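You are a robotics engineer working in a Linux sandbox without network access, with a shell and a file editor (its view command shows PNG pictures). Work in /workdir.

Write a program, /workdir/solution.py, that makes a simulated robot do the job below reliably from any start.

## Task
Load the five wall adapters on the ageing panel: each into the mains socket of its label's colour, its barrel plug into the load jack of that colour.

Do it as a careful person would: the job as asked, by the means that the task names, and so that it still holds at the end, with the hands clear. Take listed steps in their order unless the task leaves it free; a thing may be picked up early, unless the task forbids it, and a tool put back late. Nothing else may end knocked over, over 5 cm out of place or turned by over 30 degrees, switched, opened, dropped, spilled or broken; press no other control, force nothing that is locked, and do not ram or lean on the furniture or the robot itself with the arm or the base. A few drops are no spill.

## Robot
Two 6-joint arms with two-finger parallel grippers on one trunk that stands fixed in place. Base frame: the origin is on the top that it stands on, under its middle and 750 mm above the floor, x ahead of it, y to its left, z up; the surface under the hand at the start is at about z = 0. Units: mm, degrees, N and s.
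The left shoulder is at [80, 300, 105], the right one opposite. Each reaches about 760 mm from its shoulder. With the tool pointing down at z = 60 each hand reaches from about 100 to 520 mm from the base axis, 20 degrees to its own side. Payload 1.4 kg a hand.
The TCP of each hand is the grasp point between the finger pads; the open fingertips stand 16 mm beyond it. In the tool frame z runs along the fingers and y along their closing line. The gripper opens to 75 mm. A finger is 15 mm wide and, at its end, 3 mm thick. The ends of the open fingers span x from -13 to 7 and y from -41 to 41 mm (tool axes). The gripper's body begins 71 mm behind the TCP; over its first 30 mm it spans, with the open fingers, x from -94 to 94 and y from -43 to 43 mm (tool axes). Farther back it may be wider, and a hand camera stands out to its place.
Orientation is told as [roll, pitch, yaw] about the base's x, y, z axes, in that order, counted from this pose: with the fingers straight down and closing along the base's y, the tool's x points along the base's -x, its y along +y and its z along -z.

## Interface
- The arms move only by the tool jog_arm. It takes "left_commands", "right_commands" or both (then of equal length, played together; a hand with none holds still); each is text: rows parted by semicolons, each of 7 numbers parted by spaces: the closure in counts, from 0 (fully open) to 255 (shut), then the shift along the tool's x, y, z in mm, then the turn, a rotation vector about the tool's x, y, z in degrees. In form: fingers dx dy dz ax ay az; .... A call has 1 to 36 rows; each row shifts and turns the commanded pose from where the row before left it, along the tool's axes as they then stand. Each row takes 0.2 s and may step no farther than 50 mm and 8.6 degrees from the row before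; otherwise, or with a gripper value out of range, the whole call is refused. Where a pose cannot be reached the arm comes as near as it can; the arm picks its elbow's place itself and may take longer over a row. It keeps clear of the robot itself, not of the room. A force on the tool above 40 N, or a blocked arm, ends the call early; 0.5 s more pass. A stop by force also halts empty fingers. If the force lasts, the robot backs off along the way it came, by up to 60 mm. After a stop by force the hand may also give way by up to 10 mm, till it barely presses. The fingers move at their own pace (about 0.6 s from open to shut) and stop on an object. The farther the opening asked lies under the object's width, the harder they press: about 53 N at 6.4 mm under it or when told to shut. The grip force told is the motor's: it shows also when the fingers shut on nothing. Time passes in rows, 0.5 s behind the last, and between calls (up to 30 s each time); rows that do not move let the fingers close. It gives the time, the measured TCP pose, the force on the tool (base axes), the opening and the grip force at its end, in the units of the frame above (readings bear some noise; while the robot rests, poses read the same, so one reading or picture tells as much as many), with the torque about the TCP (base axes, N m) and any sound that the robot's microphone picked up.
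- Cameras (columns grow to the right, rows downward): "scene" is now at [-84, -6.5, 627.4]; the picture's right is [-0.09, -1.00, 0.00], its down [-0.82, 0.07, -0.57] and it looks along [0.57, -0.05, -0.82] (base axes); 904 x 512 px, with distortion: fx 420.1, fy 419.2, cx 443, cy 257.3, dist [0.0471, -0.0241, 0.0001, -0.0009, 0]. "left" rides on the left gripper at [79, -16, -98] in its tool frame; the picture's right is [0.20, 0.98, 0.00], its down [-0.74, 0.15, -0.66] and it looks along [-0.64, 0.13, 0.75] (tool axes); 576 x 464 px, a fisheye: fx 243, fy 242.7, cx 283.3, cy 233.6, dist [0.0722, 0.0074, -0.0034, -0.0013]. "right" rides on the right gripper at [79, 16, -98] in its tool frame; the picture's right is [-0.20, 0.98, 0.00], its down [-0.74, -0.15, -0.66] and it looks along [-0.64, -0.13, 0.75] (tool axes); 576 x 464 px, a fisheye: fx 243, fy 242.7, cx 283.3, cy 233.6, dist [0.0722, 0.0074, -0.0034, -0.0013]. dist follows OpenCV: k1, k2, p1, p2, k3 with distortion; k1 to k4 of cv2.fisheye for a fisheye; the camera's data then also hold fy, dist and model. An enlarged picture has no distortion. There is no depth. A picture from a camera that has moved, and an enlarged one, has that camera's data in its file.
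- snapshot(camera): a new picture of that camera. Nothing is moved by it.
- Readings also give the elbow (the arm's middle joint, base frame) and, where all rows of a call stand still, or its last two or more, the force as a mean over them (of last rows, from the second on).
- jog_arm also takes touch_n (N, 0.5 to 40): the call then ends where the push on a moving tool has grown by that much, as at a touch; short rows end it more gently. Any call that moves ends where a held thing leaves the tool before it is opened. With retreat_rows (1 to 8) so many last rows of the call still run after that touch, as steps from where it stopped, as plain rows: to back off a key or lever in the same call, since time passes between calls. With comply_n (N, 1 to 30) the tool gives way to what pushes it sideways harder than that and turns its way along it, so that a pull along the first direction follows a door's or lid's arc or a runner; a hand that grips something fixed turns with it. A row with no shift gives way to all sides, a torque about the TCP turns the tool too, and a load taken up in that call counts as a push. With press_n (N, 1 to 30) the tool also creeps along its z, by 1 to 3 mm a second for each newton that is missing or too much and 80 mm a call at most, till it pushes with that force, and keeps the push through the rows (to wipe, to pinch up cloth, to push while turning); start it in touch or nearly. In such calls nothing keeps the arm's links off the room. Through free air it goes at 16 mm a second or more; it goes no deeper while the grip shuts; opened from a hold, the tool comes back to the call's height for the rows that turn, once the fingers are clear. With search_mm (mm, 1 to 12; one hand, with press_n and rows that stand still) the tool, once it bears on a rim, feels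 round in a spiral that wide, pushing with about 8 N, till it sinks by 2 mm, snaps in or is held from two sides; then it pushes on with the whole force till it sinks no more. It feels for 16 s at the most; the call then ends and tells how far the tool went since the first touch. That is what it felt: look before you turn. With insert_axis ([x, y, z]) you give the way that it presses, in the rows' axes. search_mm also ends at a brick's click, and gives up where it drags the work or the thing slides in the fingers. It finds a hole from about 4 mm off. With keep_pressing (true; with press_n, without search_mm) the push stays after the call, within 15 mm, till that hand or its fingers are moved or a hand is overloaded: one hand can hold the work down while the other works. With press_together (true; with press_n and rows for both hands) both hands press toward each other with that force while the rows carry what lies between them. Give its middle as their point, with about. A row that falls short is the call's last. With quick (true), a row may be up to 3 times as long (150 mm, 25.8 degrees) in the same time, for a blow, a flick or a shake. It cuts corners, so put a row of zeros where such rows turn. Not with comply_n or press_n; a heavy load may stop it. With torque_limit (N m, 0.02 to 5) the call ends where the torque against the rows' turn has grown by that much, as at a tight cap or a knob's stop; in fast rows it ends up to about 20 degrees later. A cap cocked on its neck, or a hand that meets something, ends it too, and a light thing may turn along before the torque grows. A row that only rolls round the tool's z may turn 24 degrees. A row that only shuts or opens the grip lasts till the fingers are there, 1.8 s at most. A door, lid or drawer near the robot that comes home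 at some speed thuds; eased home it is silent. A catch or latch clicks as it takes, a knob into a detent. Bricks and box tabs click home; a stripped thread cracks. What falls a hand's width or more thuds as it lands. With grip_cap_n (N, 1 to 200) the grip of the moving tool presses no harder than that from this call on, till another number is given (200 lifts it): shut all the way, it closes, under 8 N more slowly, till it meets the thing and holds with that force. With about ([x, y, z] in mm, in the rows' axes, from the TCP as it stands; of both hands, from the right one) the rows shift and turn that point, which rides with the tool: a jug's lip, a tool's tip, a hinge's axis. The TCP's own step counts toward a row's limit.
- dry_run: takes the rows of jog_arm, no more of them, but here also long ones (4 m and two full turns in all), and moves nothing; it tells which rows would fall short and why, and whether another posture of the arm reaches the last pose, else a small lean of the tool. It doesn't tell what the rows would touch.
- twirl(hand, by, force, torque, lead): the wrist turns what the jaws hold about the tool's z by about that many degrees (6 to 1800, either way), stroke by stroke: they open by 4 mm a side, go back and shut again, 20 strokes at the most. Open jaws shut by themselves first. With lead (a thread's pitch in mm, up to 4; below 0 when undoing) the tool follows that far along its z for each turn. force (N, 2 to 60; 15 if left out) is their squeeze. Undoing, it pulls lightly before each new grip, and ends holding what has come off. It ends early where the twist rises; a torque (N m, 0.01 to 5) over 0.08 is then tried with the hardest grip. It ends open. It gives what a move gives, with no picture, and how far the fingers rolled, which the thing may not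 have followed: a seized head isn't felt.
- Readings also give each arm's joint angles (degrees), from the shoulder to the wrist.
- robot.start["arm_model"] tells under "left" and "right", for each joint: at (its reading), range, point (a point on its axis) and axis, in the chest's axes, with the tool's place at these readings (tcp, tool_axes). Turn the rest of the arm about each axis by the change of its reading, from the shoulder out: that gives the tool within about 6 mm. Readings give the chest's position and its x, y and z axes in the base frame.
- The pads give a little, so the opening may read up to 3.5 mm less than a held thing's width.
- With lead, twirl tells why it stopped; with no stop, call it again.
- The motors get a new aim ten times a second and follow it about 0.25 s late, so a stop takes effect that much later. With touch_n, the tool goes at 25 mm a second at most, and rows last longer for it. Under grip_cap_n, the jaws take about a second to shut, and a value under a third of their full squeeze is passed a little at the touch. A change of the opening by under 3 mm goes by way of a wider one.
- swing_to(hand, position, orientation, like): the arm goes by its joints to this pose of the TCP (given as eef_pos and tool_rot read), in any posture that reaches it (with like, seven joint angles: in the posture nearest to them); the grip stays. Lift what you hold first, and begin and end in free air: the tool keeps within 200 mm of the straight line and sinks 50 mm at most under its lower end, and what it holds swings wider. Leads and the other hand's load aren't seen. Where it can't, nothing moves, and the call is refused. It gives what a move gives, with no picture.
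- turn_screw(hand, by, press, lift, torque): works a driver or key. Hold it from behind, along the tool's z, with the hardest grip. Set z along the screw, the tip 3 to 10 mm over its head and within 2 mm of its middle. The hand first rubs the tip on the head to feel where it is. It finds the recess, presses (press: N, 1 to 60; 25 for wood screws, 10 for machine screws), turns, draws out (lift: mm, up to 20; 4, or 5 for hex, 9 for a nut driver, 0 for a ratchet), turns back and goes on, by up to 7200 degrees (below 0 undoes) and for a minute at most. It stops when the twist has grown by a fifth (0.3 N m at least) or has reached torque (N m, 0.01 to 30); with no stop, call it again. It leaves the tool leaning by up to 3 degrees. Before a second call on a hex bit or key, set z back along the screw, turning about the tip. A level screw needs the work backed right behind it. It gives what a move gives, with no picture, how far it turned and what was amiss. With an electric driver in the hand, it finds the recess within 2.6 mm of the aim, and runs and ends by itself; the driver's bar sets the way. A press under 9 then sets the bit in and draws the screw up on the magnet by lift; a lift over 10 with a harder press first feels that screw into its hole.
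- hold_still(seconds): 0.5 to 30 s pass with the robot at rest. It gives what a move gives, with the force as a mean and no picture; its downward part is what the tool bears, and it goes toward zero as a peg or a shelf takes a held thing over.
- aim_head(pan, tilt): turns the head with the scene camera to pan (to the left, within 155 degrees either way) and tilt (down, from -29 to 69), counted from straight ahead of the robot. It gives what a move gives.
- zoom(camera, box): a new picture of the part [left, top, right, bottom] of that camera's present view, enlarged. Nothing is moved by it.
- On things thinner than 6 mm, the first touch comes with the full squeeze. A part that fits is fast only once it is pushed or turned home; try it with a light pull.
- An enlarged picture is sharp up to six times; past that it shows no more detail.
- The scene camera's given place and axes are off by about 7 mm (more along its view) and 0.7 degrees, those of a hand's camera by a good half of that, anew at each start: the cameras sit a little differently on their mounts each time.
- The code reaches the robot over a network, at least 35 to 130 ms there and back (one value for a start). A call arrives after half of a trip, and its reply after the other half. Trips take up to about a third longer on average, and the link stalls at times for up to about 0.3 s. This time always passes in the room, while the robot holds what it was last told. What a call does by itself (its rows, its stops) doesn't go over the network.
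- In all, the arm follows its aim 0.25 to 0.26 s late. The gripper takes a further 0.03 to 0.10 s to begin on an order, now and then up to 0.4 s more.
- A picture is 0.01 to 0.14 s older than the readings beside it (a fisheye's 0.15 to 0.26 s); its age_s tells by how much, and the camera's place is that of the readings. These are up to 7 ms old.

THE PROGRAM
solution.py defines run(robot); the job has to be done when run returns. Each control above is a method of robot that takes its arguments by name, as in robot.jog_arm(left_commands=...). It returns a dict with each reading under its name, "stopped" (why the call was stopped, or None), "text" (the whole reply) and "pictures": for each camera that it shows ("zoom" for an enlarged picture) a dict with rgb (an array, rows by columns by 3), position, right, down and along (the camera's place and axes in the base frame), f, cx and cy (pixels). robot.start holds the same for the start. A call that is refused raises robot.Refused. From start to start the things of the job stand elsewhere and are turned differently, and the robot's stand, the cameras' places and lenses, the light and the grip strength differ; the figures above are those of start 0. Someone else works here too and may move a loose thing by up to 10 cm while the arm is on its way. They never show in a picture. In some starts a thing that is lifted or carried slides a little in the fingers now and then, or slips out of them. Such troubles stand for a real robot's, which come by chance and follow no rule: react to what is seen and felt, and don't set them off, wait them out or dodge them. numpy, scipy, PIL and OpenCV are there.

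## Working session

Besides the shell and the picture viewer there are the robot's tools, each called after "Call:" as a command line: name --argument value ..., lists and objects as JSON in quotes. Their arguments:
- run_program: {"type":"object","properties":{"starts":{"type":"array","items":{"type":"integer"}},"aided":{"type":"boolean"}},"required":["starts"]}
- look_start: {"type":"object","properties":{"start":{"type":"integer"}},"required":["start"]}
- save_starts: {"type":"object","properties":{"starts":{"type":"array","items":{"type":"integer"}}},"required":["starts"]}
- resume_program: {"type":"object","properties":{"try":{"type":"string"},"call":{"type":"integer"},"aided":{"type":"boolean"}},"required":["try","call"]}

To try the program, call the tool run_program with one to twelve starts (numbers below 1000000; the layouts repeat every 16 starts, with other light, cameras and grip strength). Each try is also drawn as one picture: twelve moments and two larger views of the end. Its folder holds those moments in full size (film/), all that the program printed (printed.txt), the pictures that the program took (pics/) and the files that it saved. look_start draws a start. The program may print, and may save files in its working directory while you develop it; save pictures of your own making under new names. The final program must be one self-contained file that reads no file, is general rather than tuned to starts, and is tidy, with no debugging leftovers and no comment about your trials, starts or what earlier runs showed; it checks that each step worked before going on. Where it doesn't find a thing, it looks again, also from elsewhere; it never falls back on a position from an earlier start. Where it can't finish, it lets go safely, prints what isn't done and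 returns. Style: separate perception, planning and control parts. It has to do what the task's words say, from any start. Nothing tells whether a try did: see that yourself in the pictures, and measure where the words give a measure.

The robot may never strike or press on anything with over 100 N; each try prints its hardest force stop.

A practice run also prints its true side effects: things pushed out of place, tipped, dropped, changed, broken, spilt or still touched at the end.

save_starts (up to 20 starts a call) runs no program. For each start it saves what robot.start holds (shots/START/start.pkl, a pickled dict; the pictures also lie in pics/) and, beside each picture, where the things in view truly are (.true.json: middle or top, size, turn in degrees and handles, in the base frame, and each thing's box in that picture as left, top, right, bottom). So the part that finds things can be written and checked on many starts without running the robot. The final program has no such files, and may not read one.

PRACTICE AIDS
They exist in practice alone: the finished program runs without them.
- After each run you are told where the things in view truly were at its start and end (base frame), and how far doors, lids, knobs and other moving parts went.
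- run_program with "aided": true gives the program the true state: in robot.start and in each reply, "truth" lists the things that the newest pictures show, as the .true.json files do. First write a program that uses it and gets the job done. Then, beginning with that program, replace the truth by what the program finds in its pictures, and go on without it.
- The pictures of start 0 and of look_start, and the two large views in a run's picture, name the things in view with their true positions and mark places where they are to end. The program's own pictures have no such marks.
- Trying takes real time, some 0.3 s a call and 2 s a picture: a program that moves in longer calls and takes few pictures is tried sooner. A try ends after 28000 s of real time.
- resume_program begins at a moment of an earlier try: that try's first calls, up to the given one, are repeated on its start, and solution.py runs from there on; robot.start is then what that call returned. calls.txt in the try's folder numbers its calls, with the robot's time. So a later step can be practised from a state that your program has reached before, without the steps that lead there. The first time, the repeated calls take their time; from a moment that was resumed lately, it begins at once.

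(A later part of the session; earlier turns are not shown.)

```bash
cd /workdir/work; cat src/e_*.py
```

```text
# ==================================================================================================
# Planning: room for the hand
# ==================================================================================================

FINGERS_DOWN = np.diag([-1.0, 1.0, -1.0, 1.0])  # the tool's axes at roll, pitch and yaw 0
LOOKOUT = 75.0                                  # how far above a grip the hand first looks at a part
TRAVEL_HEIGHT = 95.0                            # how far above a grip the hand arrives
CARRYING_HEIGHT = 100.0                         # at which a part's lead, too, clears the other parts
LEAD_OVERSHOOT = 55.0                           # a part goes this much too far to draw its lead into line
PANEL_BOXES = [(pose_at([45, 0, PANEL_HEIGHT / 2]), [45, PANEL_HALF_LENGTH, PANEL_HEIGHT / 2]),
               (pose_at([60, 0, PANEL_HEIGHT + 10]), [25, PANEL_HALF_LENGTH, 10])]


class Obstacles:
    """The panel and some parts, as boxes."""

    def __init__(self, poses):
        boxes = list(PANEL_BOXES)
        for part, pose in poses.items():
            kind = part.kind
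            for start, end, *halves in ((kind.rear, kind.face, kind.half_width, kind.half_height),
                                        (kind.face, kind.tip, 0.65 * kind.half_width, 3),
                                        (kind.tail - 15, kind.rear, 3.5, 3.5)):
                boxes.append((pose @ pose_at((start + end) / 2 * X), [(end - start) / 2, *halves]))
        self.to_box = inv(np.array([pose for pose, _ in boxes]))
        self.halves = np.array([halves for _, halves in boxes])

    def clearance(self, points):
        local = points @ self.to_box[:, :3, :3].transpose(0, 2, 1) + self.to_box[:, None, :3, 3]
        return (abs(local) - self.halves[:, None]).max(-1).min()


@functools.cache
def hand_points(opening):
    """Points on the fingers, the gripper's body and the camera, in tool axes."""
    points = [lattice([-45, 0, 45], np.linspace(-45, 45, 5), [-71]),
              lattice([70, 94], np.linspace(-38, 38, 5), [-80, -110])]
    for z in np.arange(15.5, -60, -5):
        front, back, thickness = (np.interp(z, [-60, -22, -12, 15.5], course) for course in
                                  ([-38, -30, -23, -4], [22, 10, 7, 7], [18, 9, 6.5, 2.5]))
        sides = np.outer([1, -1], [opening / 2, opening / 2 + thickness]).ravel()
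        points.append(lattice(np.linspace(front, back, 5), sides, [z]))
    return np.vstack(points)


def raised(points, heights):
    return np.vstack([points + height * Z for height in heights])


@dataclass(frozen=True)
class Grip:
    kind: Kind
    tilt: float
    slide: float = 0.0  # along the part, from the usual place
    gap: float = 8.0    # from the part to each open finger
    turn: float = 0.0   # 180 takes it from the front
    rise: float = 0.0   # above the usual place

    def hand(self):
        """The hand's pose in the part's frame."""
        middle = pose_at((self.kind.pinch[0] + 5 + self.slide) * X, yaw=self.turn)
        corner = middle @ pose_at([-5, 0, self.kind.pinch[2] + self.rise], pitch=-self.tilt)
        return corner @ FINGERS_DOWN @ pose_at(-FINGER_CORNER)

    @property
    def plain(self):
        """The usual grip with the hand turned as in this one."""
        return Grip(self.kind, self.tilt, turn=self.turn)

    @property
    def opening(self):
        return 2 * (self.kind.half_width + self.gap)

    @property
    def by_lead(self):
        return self.slide < self.kind.tail

    @property
    def oddness(self):
        lean = self.tilt - self.kind.tilt
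        return max(lean / 5, -lean / 10) + abs(self.slide) / 10 + (8 - self.gap) / 3 + self.turn / 90 + self.rise / 3

    def likeness(self, other):
        return (self.tilt == other.tilt) / 2 + (self.slide == other.slide) + (self.gap == other.gap)

    def room(self, pose, obstacles):
        """How near the open hand comes to anything while it descends on a part at this pose."""
        points = carry_points(pose @ self.hand, hand_points(self.opening))
        return obstacles.clearance(raised(points, (0, 8, 18, 30, 45)))


@functools.cache
def grips_for(kind):
    tilts = kind.tilt + np.array([5, 0, -5, -10, -20, -30, -40])
    slides, rises = ((0, -12, 10, 22), (0, 7)) if kind is ADAPTER else ((0, -3, 8), (0,))
    return [Grip(kind, *choice) for choice in lattice(tilts, slides, (8, 4), (0, 180), rises)]


def level(pose):
    """The pose by which a part is gripped: as if it lay level, unless its nose points steeply down."""
    _, pitch, yaw = angles_of(pose)
    return pose_at(pose[:3, 3], 0, max(0, pitch - 8), yaw)


def route(part, start, end, others):
    """The poses through which a part is carried: out from under things, up, across and down."""
    kind, obstacles = part.kind, Obstacles(others)
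    top = lattice(np.linspace(kind.tail, kind.tip, 14), np.linspace(-1, 1, 7) * kind.half_width, [kind.half_height])
    column = raised(carry_points(start, top), np.arange(8, 50, 6))
    back = next((b for b in range(0, 100, 10) if obstacles.clearance(column - b * X) > 3), 0)
    ys = [start[1, 3], end[1, 3]]
    passes_adapter = kind is PLUG and part.partner in others and ys[0] > others[part.partner][1, 3] > ys[1]
    if passes_adapter or (kind is ADAPTER and ys[0] > ys[1] + SOCKET_PITCH):
        ys.insert(1, ys[1] - LEAD_OVERSHOOT)
    passed = any(abs(pose[1, 3] - np.clip(pose[1, 3], min(ys), max(ys))) < (30 if pose[2, 3] > 30 else 10)
                 for pose in others.values())
    height = CARRYING_HEIGHT if passed else max(start[2, 3] + 20, end[2, 3] + 5, 45)
    nearest = -kind.tip - 12
    across = min(start[0, 3] - back, nearest - (60 if passed else 0))
    yaws = [angles_of(start)[2]] + 2 * [angles_of(end)[2]]
    return [shifted(start, [-back, 0, 2]), shifted(start, [-back, 0, 20]),
            *(pose_at([across, y, height], yaw=yaw) for y, yaw in zip(ys, yaws)),
            pose_at([min(end[0, 3], nearest), ys[-1], height], yaw=yaws[-1]), end]


# ==================================================================================================
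# Planning: what is moved next, where to, and by which arm
#
# A loaded field's lead hangs out over the bench in a loop. Fingers that work under such a loop
# catch it, so a field is loaded only once the other sets are out of its lane.
# ==================================================================================================

LANE_HALF_WIDTH, LANE_LENGTH = 45.0, 215.0
FINGER_ROOM = 22.0
LEAD_SPAN = 190.0   # how far a lead's two ends can be set apart without pulling at each other
PAIR_SPACING = 56.0  # from an adapter to the plug that is laid beside it
PLUGGING_LEEWAY = 25.0  # an arm with less than this is too far stretched to aim well
MOST_SHIFTS, MOST_TOWS, MOST_FAILURES = 6, 3, 8  # for one part


@dataclass
class Move:
    part: Part
    arm: "Worker"
    grip: Grip
    goal: np.ndarray
    among_leads: bool
    done: bool = False
    failed: bool = False

    @property
    def into_socket(self):
        return np.allclose(self.goal, self.part.seat)

    def suits(self, planned, found, others):
        """Whether it still works for a part that is found at a pose other than the one planned for."""
        change = twist_between(level(planned), level(found))
        return norm(change[:3]) < 15 and norm(change[3:]) < 25 and self.grip.room(level(found), Obstacles(others)) > 1


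def lane(colour):
    """The y round which a loaded field's lead hangs."""
    return np.mean([Part(colour, kind).seat[1, 3] for kind in (ADAPTER, PLUG)])


def intrusion(colour, part, pose, margin=0.0):
    """How far a part at this pose, with a margin beside it, lies within that field's lane."""
    aside = LANE_HALF_WIDTH + margin + part.kind.half_width - abs(pose[1, 3] - lane(colour))
    return max(0.0, min(aside, pose[0, 3] + part.kind.tip + LANE_LENGTH))


def crowds(colour, part, pose, spare=0.0):
    """Whether a part lies in another field's lane, or so little beyond it that its lead would tow it in."""
    beyond = (pose[1, 3] - lane(colour)) * (lane(colour) - lane(part.colour)) > 0
    margin = np.interp(pose[0, 3], [-130, -90], [12, 45]) if beyond else 0
    return colour != part.colour and intrusion(colour, part, pose, margin + spare) > 0


def lying(part, x, y, yaw=0.0):
    return pose_at([x, y, part.kind.half_height], yaw=yaw)


def leaning(toppled, places):
    """At those places that leave room for the wrist: poses from which a toppled adapter falls a quarter turn on."""
    way, half_height = np.sign(toppled[2, 1]), toppled[2, 3]
    half_width = ADAPTER.half_width + ADAPTER.half_height - half_height
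    for place in places:
        edge = place @ pose_at([0, -way * half_height, 3 - ADAPTER.half_height], roll=-65 * way)
        wrist = carry_points(edge, 160 * Z)
        if -200 < wrist[0] < -120 and abs(wrist[1]) < 370:
            yield edge @ pose_at([0, -way * half_width, half_height])


def room_at(part, place, poses):
    """How near a part that is laid at this place, or the hand that lays it there, comes to anything."""
    kind, obstacles = part.kind, Obstacles(without(poses, part))
    outline = lattice(np.linspace(kind.tail - 20, kind.tip, 16), np.linspace(-1, 1, 5) * kind.half_width, [-2])
    return min(Grip(kind, kind.tilt).room(place, obstacles), obstacles.clearance(carry_points(place, outline)))


class Planner:
    """Chooses the next move from where the parts lie now and from how the earlier moves went."""

    def __init__(self, poses, seated, arms, history):
        self.poses, self.seated, self.arms, self.history = poses, seated, arms, history
        self.loose = without(poses, *seated)
        self.loaded = {part.colour for part in seated}

    def failures(self, part):
        return [move for move in self.history if move.part == part and move.failed]

    def move_for(self, part, even_if_crowded):
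        """The next move toward getting this part home, or None."""
        if part.kind is ADAPTER and not has_entered(part, self.poses[part]):
            in_lane = [other for other, pose in self.loose.items() if crowds(part.colour, other, pose)]
            for other in sorted(in_lane, key=lambda other: abs(self.poses[other][1, 3] - lane(other.colour))):
                if move := self.set_aside(other):
                    return move
            if not even_if_crowded and any(intrusion(part.colour, other, self.poses[other]) > 12 for other in in_lane):
                return None
            if part.partner in self.loose and (move := self.prepare(part.partner)):
                return move
        if part.kind is PLUG and (move := self.tow(part)):
            return move
        options = [lambda: self.workable(part, [part.seat]), lambda: self.shift(part, self.resting_places(part, {}))]
        last_moves = [move for move in self.history if move.part == part][-2:]
        if sum(move.failed and move.into_socket for move in last_moves) == 2:  # it may lie better elsewhere
            options.reverse()
        return options[0]() or options[1]() or self.make_room(part)

    def is_covered(self, part, pose, margin):
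        """Whether another field's loop hangs over a part at this pose, or within the margin beside it."""
        return any(intrusion(colour, part, pose, margin) for colour in self.loaded - {part.colour})

    def tow(self, plug):
        """A move that draws a plug by its lead from under another field's loop into its own lane, or None."""
        pose, obstacles = self.poses[plug], Obstacles(without(self.poses, plug))
        tows = sum(move.part == plug and move.grip.by_lead for move in self.history)
        if tows >= MOST_TOWS or has_entered(plug, pose) or not self.is_covered(plug, pose, 10):
            return None
        yaw = angles_of(pose)[2]
        start = lying(plug, *pose[:2, 3], yaw)
        end_of_way = lying(plug, -180, lane(plug.colour) - 35 * start[1, 0], yaw / 2)
        for behind, finger_gap in itertools.product(range(50, 120, 10), (22, 14)):
            if not self.is_covered(plug, start @ pose_at(-behind * X), 10):
                goal = end_of_way @ pose_at(behind * X)
                way = [shifted(start, (TRAVEL_HEIGHT + 5) * Z), start, goal]
                grips = [Grip(PLUG, 0, -behind, finger_gap, turn) for turn in (0, 180)]
                leeways = {(arm, grip): min(arm.leeway(start @ grip.hand), arm.leeway(goal @ grip.hand))
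                           for arm in self.arms for grip in grips if grip.room(start, obstacles) > 4}
                for arm, grip in sorted(leeways, key=leeways.get, reverse=True):
                    if leeways[arm, grip] > 5 and arm.can_follow([step @ grip.hand for step in way]):
                        return Move(plug, arm, grip, goal, among_leads=False)
        return None

    def prepare(self, plug):
        """The move that a plug needs before its adapter is loaded, or None.

        An adapter that is carried past its plug twists the lead, and one loaded over it shuts it in.
        """
        pose, loaded = self.poses[plug], {plug.partner: plug.partner.seat}
        if pose[1, 3] > plug.partner.seat[1, 3] or Grip(PLUG, PLUG.tilt).room(level(pose), Obstacles(loaded)) < 3:
            return self.shift(plug, self.resting_places(plug, loaded))
        return None

    def make_room(self, part):
        """A move that takes away a loose part which leaves the fingers no room at this one, or None."""
        grip, pose = Grip(part.kind, part.kind.tilt), level(self.poses[part])
        for other, other_pose in without(self.loose, part).items():
            if grip.room(pose, Obstacles({other: other_pose})) < min(2, grip.room(pose, Obstacles({}))):
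                away = (place for place in self.resting_places(other, {}) if grip.room(pose, Obstacles({other: place})) > 8)
                if move := self.shift(other, away):
                    return move
        return None

    def loading_order(self):
        """The loose parts in the order in which loaded fields are least in the way of the parts to come."""
        def hindrance(first, later):
            covered = sum(ramp(intrusion(first, part, pose, 4 * FINGER_ROOM), 0, 5 * FINGER_ROOM) ** 4
                          for part, pose in self.loose.items() if part.colour == later)
            room_beyond = first in (COLOURS[0], COLOURS[-1])
            return covered * (1 if room_beyond else 5) + 10 * is_spread(later) * (not is_spread(first))

        def is_spread(colour):
            ys = [pose[1, 3] for part, pose in self.loose.items() if part.colour == colour]
            return np.ptp(ys) > 1.5 * SOCKET_PITCH

        waiting = [colour for colour in COLOURS if Part(colour, ADAPTER) in self.loose]
        costs = {pair: hindrance(*pair) for pair in itertools.permutations(waiting, 2)}
        order = min(itertools.permutations(waiting),
                    key=lambda colours: sum(costs[pair] for pair in itertools.combinations(colours, 2)))
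        begun = [colour for colour in COLOURS if colour not in waiting]
        parts = [Part(colour, kind) for colour in (*begun, *order) for kind in (ADAPTER, PLUG)]
        due = [part for part in parts if part in self.loose and (part.kind is ADAPTER or part.partner in self.seated)]
        return sorted(due, key=lambda part: len(self.failures(part)) >= MOST_FAILURES / 2)

    def set_aside(self, part):
        """A move that takes a part out of the other fields' lanes; a partner that lies in its way goes first."""
        y, partner = self.poses[part][1, 3], self.loose.get(part.partner)
        for place in itertools.islice(self.waiting_places(part), 3):
            way = np.sign(place[1, 3] - y) if abs(place[1, 3] - y) > 15 else np.sign(y)
            limit = way * place[1, 3] + PAIR_SPACING
            if partner is not None and way * y < way * partner[1, 3] < limit - 10:
                beyond = self.waiting_places(part.partner, lambda y: way * y >= limit)
                move = self.shift(part.partner, itertools.islice(beyond, 3))
            else:
                move = self.shift(part, [place])
            if move:
                return move
        return None

    def waiting_places(self, part, allowed=lambda y: True):
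        """Places in no other field's lane, free but for the part's partner, the nearest first."""
        start = self.poses[part][:2, 3]
        places = [lying(part, x, y) for x, y in lattice((-135, -115, -95), np.arange(-400, 386, 5))
                  if allowed(y) and norm([x, y] - start) < LEAD_SPAN]
        for place in sorted(places, key=lambda place: abs(place[1, 3] - start[1]) + place[0, 3]):
            if (not any(crowds(colour, part, place, 12) for colour in COLOURS)
                    and room_at(part, place, without(self.poses, part.partner)) > 8 and self.can_load_from(part, place)):
                yield place

    def can_load_from(self, part, place):
        hand = Grip(part.kind, part.kind.tilt - 5).hand
        return any(arm.leeway(place @ hand) > 8 and arm.leeway(part.seat @ hand) > PLUGGING_LEEWAY - 6
                   and arm.can_follow([shifted(place @ hand, TRAVEL_HEIGHT * Z), shifted(place @ hand, -15 * X)])
                   for arm in self.arms)

    def resting_places(self, part, coming):
        """Places from which the part can well be loaded, free also of the coming poses, the best first."""
        poses = {**self.poses, **coming}
        start, partner = poses[part], poses.get(part.partner, poses[part])

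        def cost(place):
            covered = sum(ramp(intrusion(colour, part, place, FINGER_ROOM), 0, 30) * (3 if colour in self.loaded else 1)
                          for colour in COLOURS if colour != part.colour)
            way = norm(place[:2, 3] - start[:2, 3]) / 200 + norm(place[:2, 3] - part.seat[:2, 3]) / 200
            return covered + way + abs(angles_of(place)[2]) / 60

        spots = lattice(np.arange(-100, -221, -30), np.arange(-360, 361, 20), (0, 35, -35, 80, -80))
        places = sorted((lying(part, *spot) for spot in spots if norm(spot[:2] - partner[:2, 3]) < LEAD_SPAN), key=cost)
        if part.kind is PLUG and is_home(part.partner, partner):
            before_jack = lattice(part.seat[1, 3] + [0, 10, -10], (-120, -100))
            places = [lying(part, x, y, -20) for y, x in before_jack] + places
        free = (place for place in places if norm(twist_between(start, place)) > 25
                and min(room_at(part, place, poses), room_at(part, place, self.poses)) > 8)
        return (place for place in itertools.islice(free, 50) if self.can_load_from(part, place))

    def shift(self, part, places):
        shifts = sum(move.part == part and move.done and not move.into_socket for move in self.history)
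        return self.workable(part, places) if shifts < MOST_SHIFTS else None

    def workable(self, part, goals):
        """The move to the first of these goals for which there is a grip and an arm, or None."""
        start, others, failures = level(self.poses[part]), without(self.poses, part), self.failures(part)
        if len(failures) >= MOST_FAILURES:
            return None
        obstacles, grips = Obstacles(others), grips_for(part.kind)
        if is_toppled(part, self.poses[part]):
            grips = [Grip(ADAPTER, 0, turn=turn, rise=start[2, 3] - 4) for turn in (0, 180)]
            goals = leaning(self.poses[part], goals)
        costs = {grip: grip.oddness + 4 * ramp(room, 8, 0) + sum(grip.likeness(old.grip) for old in failures)
                 for grip in grips if (room := grip.room(start, obstacles)) > 1.5}
        among_leads = any(intrusion(colour, part, start, FINGER_ROOM) for colour in self.loaded)

        def leeways(pose, stances):
            """The joints' leeway at this pose, for those pairs of an arm and a plain grip that can work there."""
            least = PLUGGING_LEEWAY if is_home(part, pose) else 5
            return {(arm, plain): spare for arm, plain in stances if (spare := arm.leeway(pose @ plain.hand)) > least}

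        @functools.cache
        def can_take(arm, plain):
            hand = start @ plain.hand
            return arm.can_follow([shifted(hand, (TRAVEL_HEIGHT + 5) * Z), hand, shifted(hand, -12 * X)])

        at_start = leeways(start, {(arm, grip.plain) for arm in self.arms for grip in costs})
        for goal in goals if at_start else ():
            at_goal = leeways(goal, at_start)
            rated = {(arm, grip): cost + 3 * ramp(min(at_start[arm, grip.plain], at_goal[arm, grip.plain]), 40, 0)
                     for grip, cost in costs.items() for arm in self.arms if (arm, grip.plain) in at_goal}
            choices = ((arm, grip) for arm, grip in sorted(rated, key=rated.get)
                       if grip.room(goal, obstacles) > 2 and grip.room(goal, Obstacles({})) > 5 and can_take(arm, grip.plain))
            for arm, grip in itertools.islice(choices, 8):
                if arm.can_follow([pose @ grip.hand for pose in route(part, start, goal, others)]):
                    return Move(part, arm, grip, goal, among_leads)
        return None
```

```bash
cd /workdir/work; cat src/f_*.py
```

```text
# ==================================================================================================
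# Control: an arm's kinematics, and their calibration from what its camera sees
# ==================================================================================================

JOINTS = [0, 1, 3, 4, 5, 6]  # the readings' third joint doesn't exist


class Chain:
    """An arm's joints. flaws holds a small twist for each joint's mounting, and one for the tool."""

    def __init__(self, model, chest):
        self.at = np.array(model["at"])[JOINTS]
        self.limits = np.array(model["range"])[JOINTS]
        self.axes = np.array(model["axis"])[JOINTS]
        self.links = np.diff(np.vstack([np.array(model["point"])[JOINTS], model["tcp"]]), axis=0, prepend=0)
        self.tool = np.eye(4)
        self.tool[:3, :3] = Rotation.from_matrix(np.transpose(model["tool_axes"])).as_matrix()
        self.chest = chest
        self.set_flaws(np.zeros((7, 6)))

    def set_flaws(self, flaws):
        self.flaws = flaws
        self.mountings = [shifted(from_twist(flaw), link) for flaw, link in zip(flaws, self.links)]

    def frames(self, joints):
        """The frame at each joint, before it turns, and that at the TCP."""
        frames = [self.chest @ self.mountings[0]]
        for axis, angle, mounting in zip(self.axes, joints - self.at, self.mountings[1:]):
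            frames.append(frames[-1] @ from_twist(np.concatenate([np.zeros(3), angle * axis])) @ mounting)
        return np.array(frames)

    def hand(self, joints):
        return self.frames(joints)[-1] @ self.tool

    def jacobian(self, joints):
        """The hand's twist, in its own axes, for one degree of each joint."""
        frames = self.frames(joints)
        hand = frames[-1] @ self.tool
        axes = (frames[:-1, :3, :3] @ self.axes[..., None])[..., 0]
        shifts = np.radians(np.cross(axes, hand[:3, 3] - frames[:-1, :3, 3]))
        return np.hstack([shifts @ hand[:3, :3], axes @ hand[:3, :3]]).T

    def solve(self, hand, joints):
        """The joint angles, near the given ones, that bring the hand as near to this pose as can be."""
        for _ in range(25):
            miss = twist_between(self.hand(joints), hand)
            if norm(miss) < 0.01:
                break
            slopes = self.jacobian(joints)
            step = np.linalg.solve(slopes.T @ slopes + 1e-4 * np.eye(6), slopes.T @ miss)
            joints = joints + step * min(1.0, 20 / abs(step).max())
        return joints

    def leeway(self, hand):
        """By how many degrees the joints stay clear of their ends at this pose; below 0 out of reach."""
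        joints = self.solve(hand, self.at)
        if norm(twist_between(self.hand(joints), hand)) > 1:
            return -90.0
        stretched_elbow = 25
        return min((joints - self.limits[:, 0]).min(), (self.limits[:, 1] - joints).min(),
                   joints[2] - stretched_elbow)

    def calibrate(self, sightings):
        """Finds the flaws that best explain pairs of joint readings and seen hand poses."""
        spread = np.tile([0.5, 0.5, 0.5, 0.3, 0.3, 0.3], (7, 1))
        spread[:6, 3:] += 2.5 * abs(self.axes)
        spread[0, :3], spread[6, 3:] = (12, 12, 3), 1.0
        noise = np.array([0.8, 0.8, 0.8, 0.25, 0.25, 0.25])
        for _ in range(2):
            rows, misses = [np.diag(1 / spread.ravel())], [-(self.flaws / spread).ravel()]
            for joints, seen in sightings:
                frames = self.frames(joints)
                hand = frames[-1] @ self.tool
                local = inv(hand) @ frames
                axes = local[:, :3, :3].transpose(0, 2, 1)
                levers = np.radians(np.cross(local[:, None, :3, 3], axes))
                slopes = np.block([[axes, np.zeros_like(axes)], [levers, axes]])
                rows.append((slopes.reshape(-1, 6) / noise).T)
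                misses.append(twist_between(hand, seen) / noise)
            step = np.linalg.lstsq(np.vstack(rows), np.concatenate(misses), rcond=None)[0]
            self.set_flaws(self.flaws + step.reshape(7, 6))


# ==================================================================================================
# Control: moving an arm and looking with its camera
# ==================================================================================================

FULL_OPENING = 75.0
MOST_ROWS = 36
JOINT_STIFFNESS = np.radians([75e3, 75e3, 75e3, 9.5e3, 9.5e3, 9.5e3])  # N mm a degree
WIGGLE = np.array([0.9, 1.6, 1.9, 1.9, 1.8, 1.6])  # degrees that break each joint's friction
MOST_LAG = 3.5  # degrees by which a joint may trail its aim before the hand counts as caught


class Setback(Exception):
    """A step didn't work; the job takes stock and tries again."""


class Arm:
    def __init__(self, robot, side, bench_from_base):
        self.robot, self.side = robot, side
        self.outward = 1 if side == "left" else -1
        chest = pose_at(robot.start["chest position"])
        self.nominal = Chain(robot.start["arm_model"][side], chest)
        self.chain = Chain(robot.start["arm_model"][side], bench_from_base @ chest)
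        self.read(robot.start)
        self.command = self.reading  # what the motors aim at
        self.adrift = True           # whether that is only roughly known
        self.sag = np.zeros(6)       # how far the joints come to rest from their aim
        self.opening = min(self.width, FULL_OPENING)
        self.balance = white_balance(robot.start["pictures"][side]["rgb"])
        self.view = Picture(robot.start["pictures"][side], self.balance)
        self.mount = inv(self.reading) @ self.view.pose
        self.sightings = []          # joint readings with the camera's seen pose
        self.leftover = np.zeros(6)  # what the calibration doesn't explain of the last sighting

    def read(self, reply):
        def value(name):
            return reply[f"{self.side}_{name}"]

        self.reading = pose_at(value("eef_pos"), *value("tool_rot")) @ FINGERS_DOWN
        self.joints = self.nominal.solve(self.reading, np.array(value("joint angles"))[JOINTS])
        self.width = value("width")
        self.heard_snap = "snap" in reply["text"]

    def correction(self, joints):
        """The last sighting's leftover, fading with the distance from where it was made."""
        if not self.sightings:
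            return np.eye(4)
        return from_twist(self.leftover * np.exp(-(norm(joints - self.sightings[-1][0]) / 40) ** 2))

    @property
    def hand(self):
        return self.chain.hand(self.joints) @ self.correction(self.joints)

    def bulk(self):
        """Sets of corners round its foot and its upper arm."""
        foot, shoulder, elbow = self.chain.frames(self.joints)[:3, :3, 3]
        ring = np.array([pose_at(X, yaw=yaw)[:3, 0] for yaw in range(0, 360, 30)])
        return [np.vstack([foot * (X + Y) + 70 * ring, shoulder + 70 * ring]),
                np.vstack([shoulder + 45 * ring, elbow + 45 * ring])]

    def joints_for(self, hand, near):
        joints = self.chain.solve(hand, near)
        return self.chain.solve(hand @ inv(self.correction(joints)), joints)

    def rows(self, path):
        """The rows of jog_arm that lead the arm through these joint angles, and the command after each."""
        poses = [self.command]
        for joints in path:
            start, end = poses[-1], self.nominal.hand(joints - self.sag)
            twist = twist_between(start, end)
            count = int(max(norm(twist[:3]) / 45, norm(twist[3:]) / 8)) + 1
            poses += [blend(start, end, k / count) for k in range(1, count + 1)]
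        return [self.row(*step) for step in zip(poses, poses[1:])], poses[1:]

    def row(self, start, end):
        closure = round(255 * (1 - self.opening / FULL_OPENING))
        return f"{closure} " + " ".join(f"{v:.4f}" for v in twist_between(start, end))

    def play(self, path):
        rows, poses = self.rows(path)
        for first in range(0, len(rows), MOST_ROWS):
            batch = rows[first:first + MOST_ROWS]
            reply = self.robot.jog_arm(**{f"{self.side}_commands": ";".join(batch)})
            self.read(reply)
            self.command = poses[first + len(batch) - 1]
            if reply["stopped"] or "out of reach" in reply["text"]:
                self.command, self.adrift = self.reading, True
                raise Setback(f"the {self.side} arm was held up: {reply['stopped'] or 'out of reach'}")

    def anchor(self):
        """Makes the motors' aim known again, by setting it outright; the hand must be in free air."""
        if self.adrift:
            aim = self.nominal.hand(self.joints - self.sag)
            with contextlib.suppress(self.robot.Refused):
                self.read(self.robot.swing_to(hand=self.side, position=aim[:3, 3].tolist(),
                                              orientation=angles_of(aim @ FINGERS_DOWN).tolist(),
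                                              like=np.insert(self.joints, 2, 0).tolist()))
                self.command, self.adrift = aim, False
                trace("anchor", twist_between(aim, self.reading))

    def path_through(self, hands, pace):
        """Joint angles along straight lines through the hand poses, one for each pace mm."""
        path, start = [self.joints], self.hand
        for end in hands:
            twist = twist_between(start, end)
            count = int(max(norm(twist[:3]), 4 * norm(twist[3:])) / pace) + 1
            for k in range(1, count + 1):
                path.append(self.joints_for(blend(start, end, k / count), path[-1]))
            start = end
        return path[1:]

    def leeway(self, hand):
        return min(self.chain.leeway(hand), self.chain.leeway(shifted(hand, 50 * Z)))

    def can_follow(self, hands):
        """Whether the arm gets through these hand poses without meeting the robot itself."""
        poses = [self.command] + [self.nominal.hand(joints) for joints in self.path_through(hands, 150)]
        rows = [self.row(*step) for step in zip(poses, poses[1:])]
        with contextlib.suppress(self.robot.Refused):
            return "fall short" not in self.robot.dry_run(**{f"{self.side}_commands": ";".join(rows)})["text"]
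        return False

    def check_free(self):
        if abs(self.joints - self.aim()).max() > MOST_LAG:
            raise Setback(f"the {self.side} hand is caught on something")

    def move(self, *hands, pace=25):
        path = self.path_through(hands, pace)
        self.play(path + path[-1:])
        self.check_free()

    def wiggle(self, joints):
        """A turn of all joints at once that leaves the TCP where it is."""
        shifts = self.nominal.jacobian(joints)[:3]
        still = np.eye(6) - np.linalg.pinv(shifts) @ shifts
        choices = (lattice([1], *[[1, -1]] * 5) * WIGGLE) @ still
        return choices[(abs(choices) / WIGGLE).min(1).argmax()]

    def strain(self, joints, force):
        """How far the soft joints must be aimed past these angles for the hand to push with this force."""
        local = force @ self.chain.hand(joints)[:3, :3]
        return np.degrees(local @ self.chain.jacobian(joints)[:3]) / JOINT_STIFFNESS

    def aim(self):
        """The joint angles at which the present command would leave a free arm."""
        return self.nominal.solve(self.command, self.joints) + self.sag

    def settle(self, hand, force=None, size=1.0):
        """Goes a short way and comes to rest exactly: a dying wiggle frees the joints of their friction.

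        With a force, the hand is expected to meet something there and to push on it that hard.
        """
        start, end = self.aim(), self.joints_for(hand, self.joints)
        wiggle = size * self.wiggle(end)
        if force is not None:
            end = end + self.strain(end, force)
        self.play([start + (end - start) * ramp(k, 0, 3.6) + wiggle * (-1) ** k * ramp(k, 12, 1)
                   for k in range(1, 14)])
        if force is None:
            self.check_free()
            self.sag = np.clip(self.sag + 0.6 * np.clip(self.joints - end, -1, 1), -2.5, 2.5)
            trace("sag", self.sag)

    def thrust(self, hand, force):
        """Pushes toward this pose with a force that swells and fades."""
        start, end = self.aim(), self.joints_for(hand, self.joints)
        strain = self.strain(end, force)
        with contextlib.suppress(Setback):  # an arm that pushes hard may count as blocked
            self.play([start + (end - start) * ramp(k, -1, 2) + share * strain
                       for k, share in enumerate((0.15, 0.35, 0.55, 0.8, 1, 1, 0.5, 0, 0))])

    def set_opening(self, opening):
        if opening != self.opening:
            self.opening = opening
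            self.play([self.aim()] * 3)

    def snapshot(self):
        return Picture(self.robot.snapshot(camera=self.side)["pictures"][self.side], self.balance)

    def look(self):
        """Takes a picture and learns from the panel in it where the hand truly is; tells if it could."""
        self.view = self.snapshot()
        guess = self.hand @ self.mount
        if len(self.sightings) > 3:
            camera = locate_camera([self.view], guess, (3, 1), (6, 3, 1.5, 1))
        else:
            camera = search_hand_camera(self.view, guess)
        self.view.pose = guess if camera is None else camera
        if camera is not None:
            trace("look", self.side, twist_between(self.hand, camera @ inv(self.mount)))
            self.sightings = [old for old in self.sightings if norm(old[0] - self.joints) > 6]
            self.sightings.append((self.joints, camera))
            self.learn()
        return camera is not None

    def learn(self):
        hands = [(joints, camera @ inv(self.mount)) for joints, camera in self.sightings]
        self.chain.calibrate(hands)
        self.leftover = twist_between(self.chain.hand(hands[-1][0]), hands[-1][1])

    def close_up(self, points):
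        """An enlarged picture of these points from where the arm last looked."""
        box = self.view.box_around(points, 90)
        if box is None:
            raise Setback(f"the {self.side} camera doesn't show what it should")
        reply = self.robot.zoom(camera=self.side, box=box)
        trace("@", "zoom", self.view.pose, self.balance)
        return Picture(reply["pictures"]["zoom"], self.balance).seen_from(self.view.pose)
```

```bash
cd /workdir/work; cat src/g_*.py src/h_*.py
```

```text
# ==================================================================================================
# Control: picking up, plugging in and putting down
# ==================================================================================================

STANDOFF = 4.0  # from the contacts to the panel while they are lined up
AIMS = [(0, 0), (0, 0), (0, 3), (0, -3), (2.5, 0), (-2.5, 0)]  # tried in turn, as y and z from the socket


class Worker(Arm):
    """An arm with the skills of the job."""

    held = None  # the pose of the part that it holds, in tool axes
    roll = 0.0   # of a plug that is held across its corners

    @property
    def load(self):
        """The held part's pose on the bench."""
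        return self.hand @ self.held

    def pose_for(self, x, y, z, tilt, yaw=0):
        """A hand pose, with y and yaw counted toward this arm's own side."""
        return pose_at([x, self.outward * y, z], 0, -tilt, self.outward * yaw) @ FINGERS_DOWN

    def park(self):
        """Rises, and goes to where it is clear of the work and out of the scene camera's way."""
        rest = self.chain.chest @ self.pose_for(320, 375, 110, 15)
        for _ in range(3):
            with contextlib.suppress(Setback):
                if norm(twist_between(self.hand, rest)) > 25:
                    self.move(shifted(self.hand, max(0, 105 - self.hand[2, 3]) * Z), rest, pace=35)
        self.anchor()

    def calibrate(self):
        """Looks at the panel from several sides, to learn the arm's flaws and where its fingers are."""
        self.anchor()
        self.set_opening(FULL_OPENING)
        self.look()
        views = [self.view]
        for vantage in ((-70, 200, 125, 35, 0), (-130, 200, 140, 15, -25), (-130, 60, 130, 35, 15),
                        (-70, 0, 125, 30, -10), (-80, 120, 115, 25, -35), (-110, 140, 150, 20, 10),
                        (-60, 260, 120, 25, -15), (-150, 20, 110, 25, -20)):
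            with contextlib.suppress(Setback):
                self.move(self.pose_for(*vantage))
                self.look()
                views.append(self.view)
            if len(self.sightings) >= 6 and (mount := locate_fingers(views, self.mount, self.width)) is not None:
                self.mount = mount
                self.learn()
                return
        raise Setback(f"the {self.side} camera doesn't make out the panel and its own fingers")

    def find(self, part, known, middle, reach, expected=None):
        """The exact pose of a part that lies within reach of a point under the camera, or None."""
        picture = self.close_up(lattice(*np.column_stack([middle - reach, middle + reach]), [0, 26]))
        detected = detect_parts([self.view, picture], [part], known, middle - reach - 35, middle + reach + 35)
        for rough in (detected.get(part), expected):
            if rough is not None:
                pose = pose_on_bench(self.close_up(body_corners(part.kind, rough, 8)), part, rough)
                if pose is not None:
                    return pose
        return None

    def look_over(self, spot):
        """Looks down on a point of the bench; tells whether the arm gets there."""
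        for tilt in (25, 5, -15):
            hand = pose_at([min(spot[0], -65), spot[1], 115], pitch=-tilt) @ FINGERS_DOWN
            if self.leeway(hand) > 5 and self.can_follow([hand]):
                self.move(hand)
                self.look()
                return True
        return False

    def approach(self, move, pose, others):
        """Goes over the part and gives its exact pose, or None if it isn't there."""
        self.opening = move.grip.opening
        hand = level(pose) @ move.grip.hand
        self.move(shifted(hand, TRAVEL_HEIGHT * Z), shifted(hand, LOOKOUT * Z))
        self.look()
        if is_toppled(move.part, pose):
            return pose
        if has_entered(move.part, pose):
            return self.see_socket(move.part)
        return self.find(move.part, others, pose[:2, 3], 55, pose)

    def follow(self, part, pose):
        """Looks anew at a part that lies at about this pose."""
        from_hand = inv(self.hand) @ pose
        self.look()
        guess = self.hand @ from_hand
        pose = pose_near(self.close_up(body_corners(part.kind, guess, 8)), part, guess)
        if pose is None:
            raise Setback(f"the {part} doesn't show where it lay")
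        return pose

    def pick_up(self, move, pose):
        part, grip = move.part, move.grip

        def above(height):
            return shifted(level(pose) @ grip.hand, height * Z)

        hover = part.kind.half_height - part.kind.pinch[2] + (4 if move.among_leads else 10)
        if move.among_leads:  # fingers that come down shut and open just over the part brush leads aside
            self.set_opening(1)
        self.move(above(LOOKOUT), above(hover + 6))
        for height, tolerance in ((hover, (4, 2.5, 4)), (0, (3, 2.5, 2.2))):
            for _ in range(4):
                self.settle(above(height))
                self.set_opening(grip.opening)
                pose = self.follow(part, pose)
                miss = twist_between(shifted(level(pose), height * Z), self.hand @ inv(grip.hand))
                trace("miss", miss)
                if np.all(abs(miss[:3]) < tolerance):
                    break
            else:
                raise Setback(f"the fingers don't get round the {part}")
        self.shut_on(move, pose)

    def shut_on(self, move, pose):
        part, grip, width = move.part, move.grip, 2 * move.part.kind.half_width
        self.set_opening(0)
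        trace("width", self.width)
        on_edge = part.kind is PLUG and self.width > width + 0.5  # a twisted lead may keep it so
        self.roll = angles_of(pose)[0] if on_edge else 0.0
        width *= abs(pose_at(0, self.roll)[1, :3]).sum()
        if not -3 < self.width - width < (0.5 if move.into_socket else 4):
            raise Setback(f"the fingers didn't shut cleanly on the {part}")
        offset = twist_between(self.hand @ inv(grip.hand), pose) * [1, 0, 1, 0, 1, 0]  # the pads centre it
        self.held = inv(grip.hand) @ from_twist(offset)
        if move.into_socket:
            self.track(part)

    def tow(self, move, pose):
        """Pinches a plug's lead against the bench and draws the plug along by it."""
        pinch = lying(move.part, *pose[:2, 3], angles_of(pose)[2]) @ move.grip.hand
        self.move(shifted(pinch, LOOKOUT * Z), shifted(pinch, 6 * Z))
        self.settle(pinch, force=-3 * Z)
        self.set_opening(0)
        trace("NOTE pinch", self.width, self.hand[:3, 3])
        self.move(shifted(self.hand, 4 * Z), shifted(move.goal @ move.grip.hand, 4 * Z), pace=8)
        trace("NOTE towed", self.width, self.hand[:3, 3])

    def tip_over(self, move, pose, others):
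        """Takes a toppled adapter by its top, stands it on an edge, and draws the lower finger from under it."""
        hand = level(pose) @ move.grip.hand
        self.move(shifted(hand, 18 * Z))
        self.look()
        self.settle(hand)
        self.set_opening(0)
        trace("NOTE shut", self.width)
        if self.width < 2 * ADAPTER.half_height - 5:
            raise Setback(f"the fingers didn't get hold of the toppled {move.part}")
        self.move(*(step @ move.grip.hand for step in route(move.part, level(pose), move.goal, others)), pace=14)
        self.set_opening(self.width + 6)
        away = shifted(self.hand, 35 * move.goal[:3, 2] * (X + Y))
        self.move(away, shifted(away, 50 * Z), shifted(level(move.goal) @ move.grip.hand, LOOKOUT * Z), pace=14)

    def holds(self, part):
        return self.held is not None and self.width > 2 * part.kind.half_width - 5

    def track(self, part):
        """Looks at the held part and gives its pose."""
        if not self.holds(part):
            raise Setback(f"the {part} has slipped out of the fingers")
        self.look()
        corners = raised(body_corners(part.kind, self.load, 8), (0, -part.kind.half_height / 2))
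        pose = pose_in_fingers(self.close_up(corners), part, self.load, self.roll)
        if pose is None:
            raise Setback(f"the {part} has turned in the fingers")
        self.held = inv(self.hand) @ pose
        return pose

    def check_grip(self, part, others):
        """Makes sure that the fingers still hold enough of the part, and can take it all the way home."""
        overlap = part.kind.half_height - carry_points(inv(self.held), FINGER_CORNER)[2]
        at_home = carry_points(part.seat @ inv(self.held), hand_points(2 * part.kind.half_width))
        if overlap < 0.55 * part.kind.half_height or Obstacles(others).clearance(at_home) < 0.5:
            raise Setback(f"the {part} has slid too far in the fingers")

    def carry(self, part, end, others):
        for pose in route(part, self.load, end, others):
            if norm(twist_between(self.load, pose)) > 4:
                self.move(pose @ inv(self.held), pace=14)

    def line_up(self, part, goal, others):
        tip = pose_at(part.kind.tip * X)
        for _ in range(4):
            self.check_grip(part, others)
            self.settle(goal @ inv(self.held))
            miss = twist_between(goal @ tip, self.track(part) @ tip)
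            trace("tip", miss)
            if norm(miss[1:3]) < 1.3:
                return

    def press_home(self, part):
        """Pushes ever harder till the contacts snap home; tells whether they did."""
        snapped, hand = False, shifted(self.hand, gap(part, self.load) * X)
        for force in part.kind.pushes:
            self.thrust(hand, force * X)
            if self.heard_snap:
                snapped = True
                self.thrust(hand, 0.75 * force * X)  # the snap comes a little before the end of the way
            self.track(part)
            trace("GAP", round(gap(part, self.load), 2), force, snapped, twist_between(part.seat, self.load))
            if gap(part, self.load) < (MOST_GAP if snapped else MOST_GAP / 2):
                return True
            hand = part.seat @ inv(self.held)  # which straightens a part that has jammed askew
        return snapped

    def plug_in(self, part, others):
        start = shifted(part.seat, -(part.kind.depth + STANDOFF) * X)
        if not has_entered(part, self.load):
            self.carry(part, shifted(start, -8 * X), others)
            self.track(part)
        for aim in AIMS:
            if not has_entered(part, self.load):
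                self.line_up(part, shifted(start, [0, *aim]), others)
                self.settle(shifted(start, [STANDOFF + 6, *aim]) @ inv(self.held), force=3 * X)
                self.track(part)
                trace("GAP", round(gap(part, self.load), 2))
            if has_entered(part, self.load) and self.press_home(part):
                return
            self.back_off(part)
            if gap(part, self.track(part)) < 2 * MOST_GAP:  # what withstands that pull is fast already
                return
        raise Setback(f"the {part} doesn't go into its socket")

    def back_off(self, part):
        """Draws the held part straight back till its contacts are clear of the panel."""
        depth = part.kind.depth - gap(part, self.load)
        if depth > 3:
            self.thrust(shifted(self.hand, -depth * X), -part.kind.pushes[0] / 4 * X)
        if depth > -STANDOFF:
            self.move(shifted(self.hand, -2 * STANDOFF * X))

    def put_down(self, part, place, others):
        self.carry(part, shifted(place, 8 * Z), others)
        with contextlib.suppress(Setback):
            self.track(part)
        self.settle(place @ inv(self.held), force=-1.0 * Z)

    def let_go(self, opening):
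        """Eases any strain, opens the fingers and lifts them away."""
        self.held = None
        with contextlib.suppress(Setback):
            if abs(self.joints - self.aim()).max() > 1.5:
                self.move(self.hand)
        with contextlib.suppress(Setback):
            self.set_opening(opening)
        self.sag = np.clip(self.sag, -0.3, 0.3)
        with contextlib.suppress(Setback):
            if self.hand[2, 3] < LOOKOUT:
                self.move(shifted(self.hand, [-2, 0, 25]), shifted(self.hand, [-4, 0, 50]), pace=12)

    def see_socket(self, part):
        return pose_in_socket(self.close_up(body_corners(part.kind, part.seat, 12)), part)


# ==================================================================================================
# The job
# ==================================================================================================

MOST_STEPS = 45


class Job:
    def __init__(self, robot):
        self.robot = robot
        self.scene = SceneCamera(robot)
        self.arms = []
        self.poses = {}         # where each part was last seen
        self.seen_close = {}    # what a hand's camera made of a part: its pose, or None if it wasn't found
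        self.seated = set()
        self.history = []

    def work(self):
        self.get_ready()
        for _ in range(MOST_STEPS):
            self.take_stock()
            move = self.next_move() or (self.inspect() and self.next_move())
            if not move:
                return
            self.attempt(move)

    def get_ready(self):
        if not any(self.scene.aim(pan, tilt) for pan, tilt in ((0, 56), (12, 48), (-12, 62))):
            raise Setback("the panel isn't to be seen")
        self.arms = [Worker(self.robot, side, self.scene.bench_from_base) for side in ("left", "right")]
        for arm in self.arms:
            arm.calibrate()
            arm.park()

    def note(self, part, pose):
        """Takes down what a hand's camera has seen of a part."""
        self.seen_close[part] = pose
        self.seated.discard(part)
        self.poses.pop(part, None)
        if is_home(part, pose):
            self.seated.add(part)
        if pose is not None:
            self.poses[part] = pose

    def take_stock(self):
        """Finds all parts: from above, and those that don't show there with a hand's camera."""
        before = self.poses
        known = {part: pose for part, pose in self.seen_close.items() if pose is not None}
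        clutter = [bulk for arm in self.arms for bulk in arm.bulk()]
        self.poses = {**known, **self.scene.survey(known, clutter)}
        trace("MISSING", [str(part) for part in PARTS if part not in self.poses])
        for part in PARTS:
            if part not in self.poses and part not in self.seen_close:
                self.search(part, before.get(part, self.poses.get(part.partner, part.seat)))
            if part not in self.poses and part.kind is ADAPTER:
                if (pose := self.scene.find_toppled(part, self.poses, clutter)) is not None:
                    self.note(part, pose)

    def search(self, part, near):
        """Looks for a part with the hands' cameras: first at this pose, then ever further from it."""
        trace("NOTE search", str(part), near[:2, 3])
        spots = sorted(lattice((-90, -210), np.arange(-330, 331, 165)), key=lambda spot: norm(spot - near[:2, 3]))
        pose = None
        for spot in (near[:2, 3], *spots):
            arm, idle = self.arms if spot[1] > 0 else self.arms[::-1]
            with contextlib.suppress(Setback):
                idle.park()
                if arm.look_over(spot):
                    if norm(spot - part.seat[:2, 3]) < 115:
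                        pose = arm.see_socket(part)
                    if pose is None:
                        pose = arm.find(part, without(self.poses, part), spot, 85)
            if pose is not None:
                break
        trace("NOTE found", None if pose is None else (pose[:3, 3], angles_of(pose)))
        self.note(part, pose)
        arm.park()

    def inspect(self):
        """Checks that the loaded parts are still home; tells whether any has come loose."""
        doubtful = [part for part in self.seated if not self.scene.shows_home(part)]
        for part in doubtful:
            self.search(part, part.seat)
        return not self.seated.issuperset(doubtful)

    def planner(self):
        return Planner(self.poses, self.seated, self.arms, self.history)

    def next_move(self):
        """The next move. A part is passed over only after a close look has shown how it truly lies."""
        planner = self.planner()
        for even_if_crowded, part in itertools.product((False, True), planner.loading_order()):
            if move := planner.move_for(part, even_if_crowded):
                return move
            if part not in self.seen_close:
                self.search(part, self.poses[part])
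                return self.next_move()
        return None

    def attempt(self, move):
        """Carries a move out, unless a look from close by shows the part elsewhere than planned for."""
        part, arm, planned = move.part, move.arm, self.poses[move.part]
        trace("MOVE", str(part), arm.side, planned[:2, 3].round(), angles_of(planned)[2].round(), "->", move.goal[:2, 3].round(), angles_of(move.goal)[2].round(), "grip", move.grip.tilt, move.grip.slide, move.grip.gap, move.grip.turn, move.grip.rise, "*" * move.among_leads)
        try:
            pose, looked_before = arm.approach(move, planned, without(self.poses, part)), part in self.seen_close
            self.note(part, pose)
            if pose is None:
                trace("NOTE not there")
                move.failed = True
                self.search(part, planned)
            elif not move.suits(planned, pose, without(self.poses, part)):
                trace("NOTE elsewhere", pose[:3, 3], angles_of(pose))
                move.failed = looked_before
            elif part not in self.seated:
                self.carry_out(move)
        except Exception as setback:  # whatever it was, the hand has to come free
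            trace("NOTE" if not isinstance(setback, Setback) else "exc", __import__("traceback").format_exc()[-400:] * (not isinstance(setback, Setback)))
            print(f"Setback: {setback}.")
            move.failed = True
            self.recover(move)
        if move.failed or move.done:
            self.history.append(move)
        arm.park()

    def carry_out(self, move):
        part, arm, others = move.part, move.arm, without(self.poses, move.part)
        self.seen_close = {other: pose for other, pose in self.seen_close.items()
                           if other in self.seated or (other.colour != part.colour and pose is not None)}
        if move.grip.by_lead:
            arm.tow(move, self.poses[part])
        elif is_toppled(part, self.poses[part]):
            arm.tip_over(move, self.poses[part], others)
        elif move.into_socket:
            arm.pick_up(move, self.poses[part])
            arm.plug_in(part, others)
        else:
            arm.pick_up(move, self.poses[part])
            arm.put_down(part, move.goal, others)
        arm.let_go(move.grip.opening)
        self.poses[part], move.done = move.goal, True
        if move.into_socket:
            arm.look()
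            if (pose := arm.see_socket(part)) is not None:
                self.note(part, pose)
            if part not in self.seated:
                raise Setback(f"the {part} hasn't stayed home")

    def recover(self, move):
        """Frees the hand after a setback. What it still holds goes below its socket, or back where it lay."""
        part, arm = move.part, move.arm
        if arm.holds(part):
            place, self.poses[part] = self.poses[part], arm.load
            if norm(arm.load[:3, 3] - part.seat[:3, 3]) < 45:
                place = next(self.planner().resting_places(part, {}), place)
            for _ in range(3):
                with contextlib.suppress(Setback):
                    if arm.holds(part):
                        arm.back_off(part)
                        arm.put_down(part, place, without(self.poses, part))
                    break
        if arm.held is not None:
            self.poses[part] = arm.load
        arm.let_go(move.grip.opening)


def run(robot):
    job = Job(robot)
    try:
        job.work()
    except (Setback, robot.Refused) as trouble:
        print(f"Stopped: {trouble}.")
        for arm in job.arms:
            with contextlib.suppress(robot.Refused):
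                arm.let_go(min(arm.width + 16, FULL_OPENING))
                arm.park()
    undone = [str(part) for part in PARTS if part not in job.seated]
    print(f"Not plugged in: {', '.join(undone)}." if undone else "All five adapters and their plugs are home.")
```

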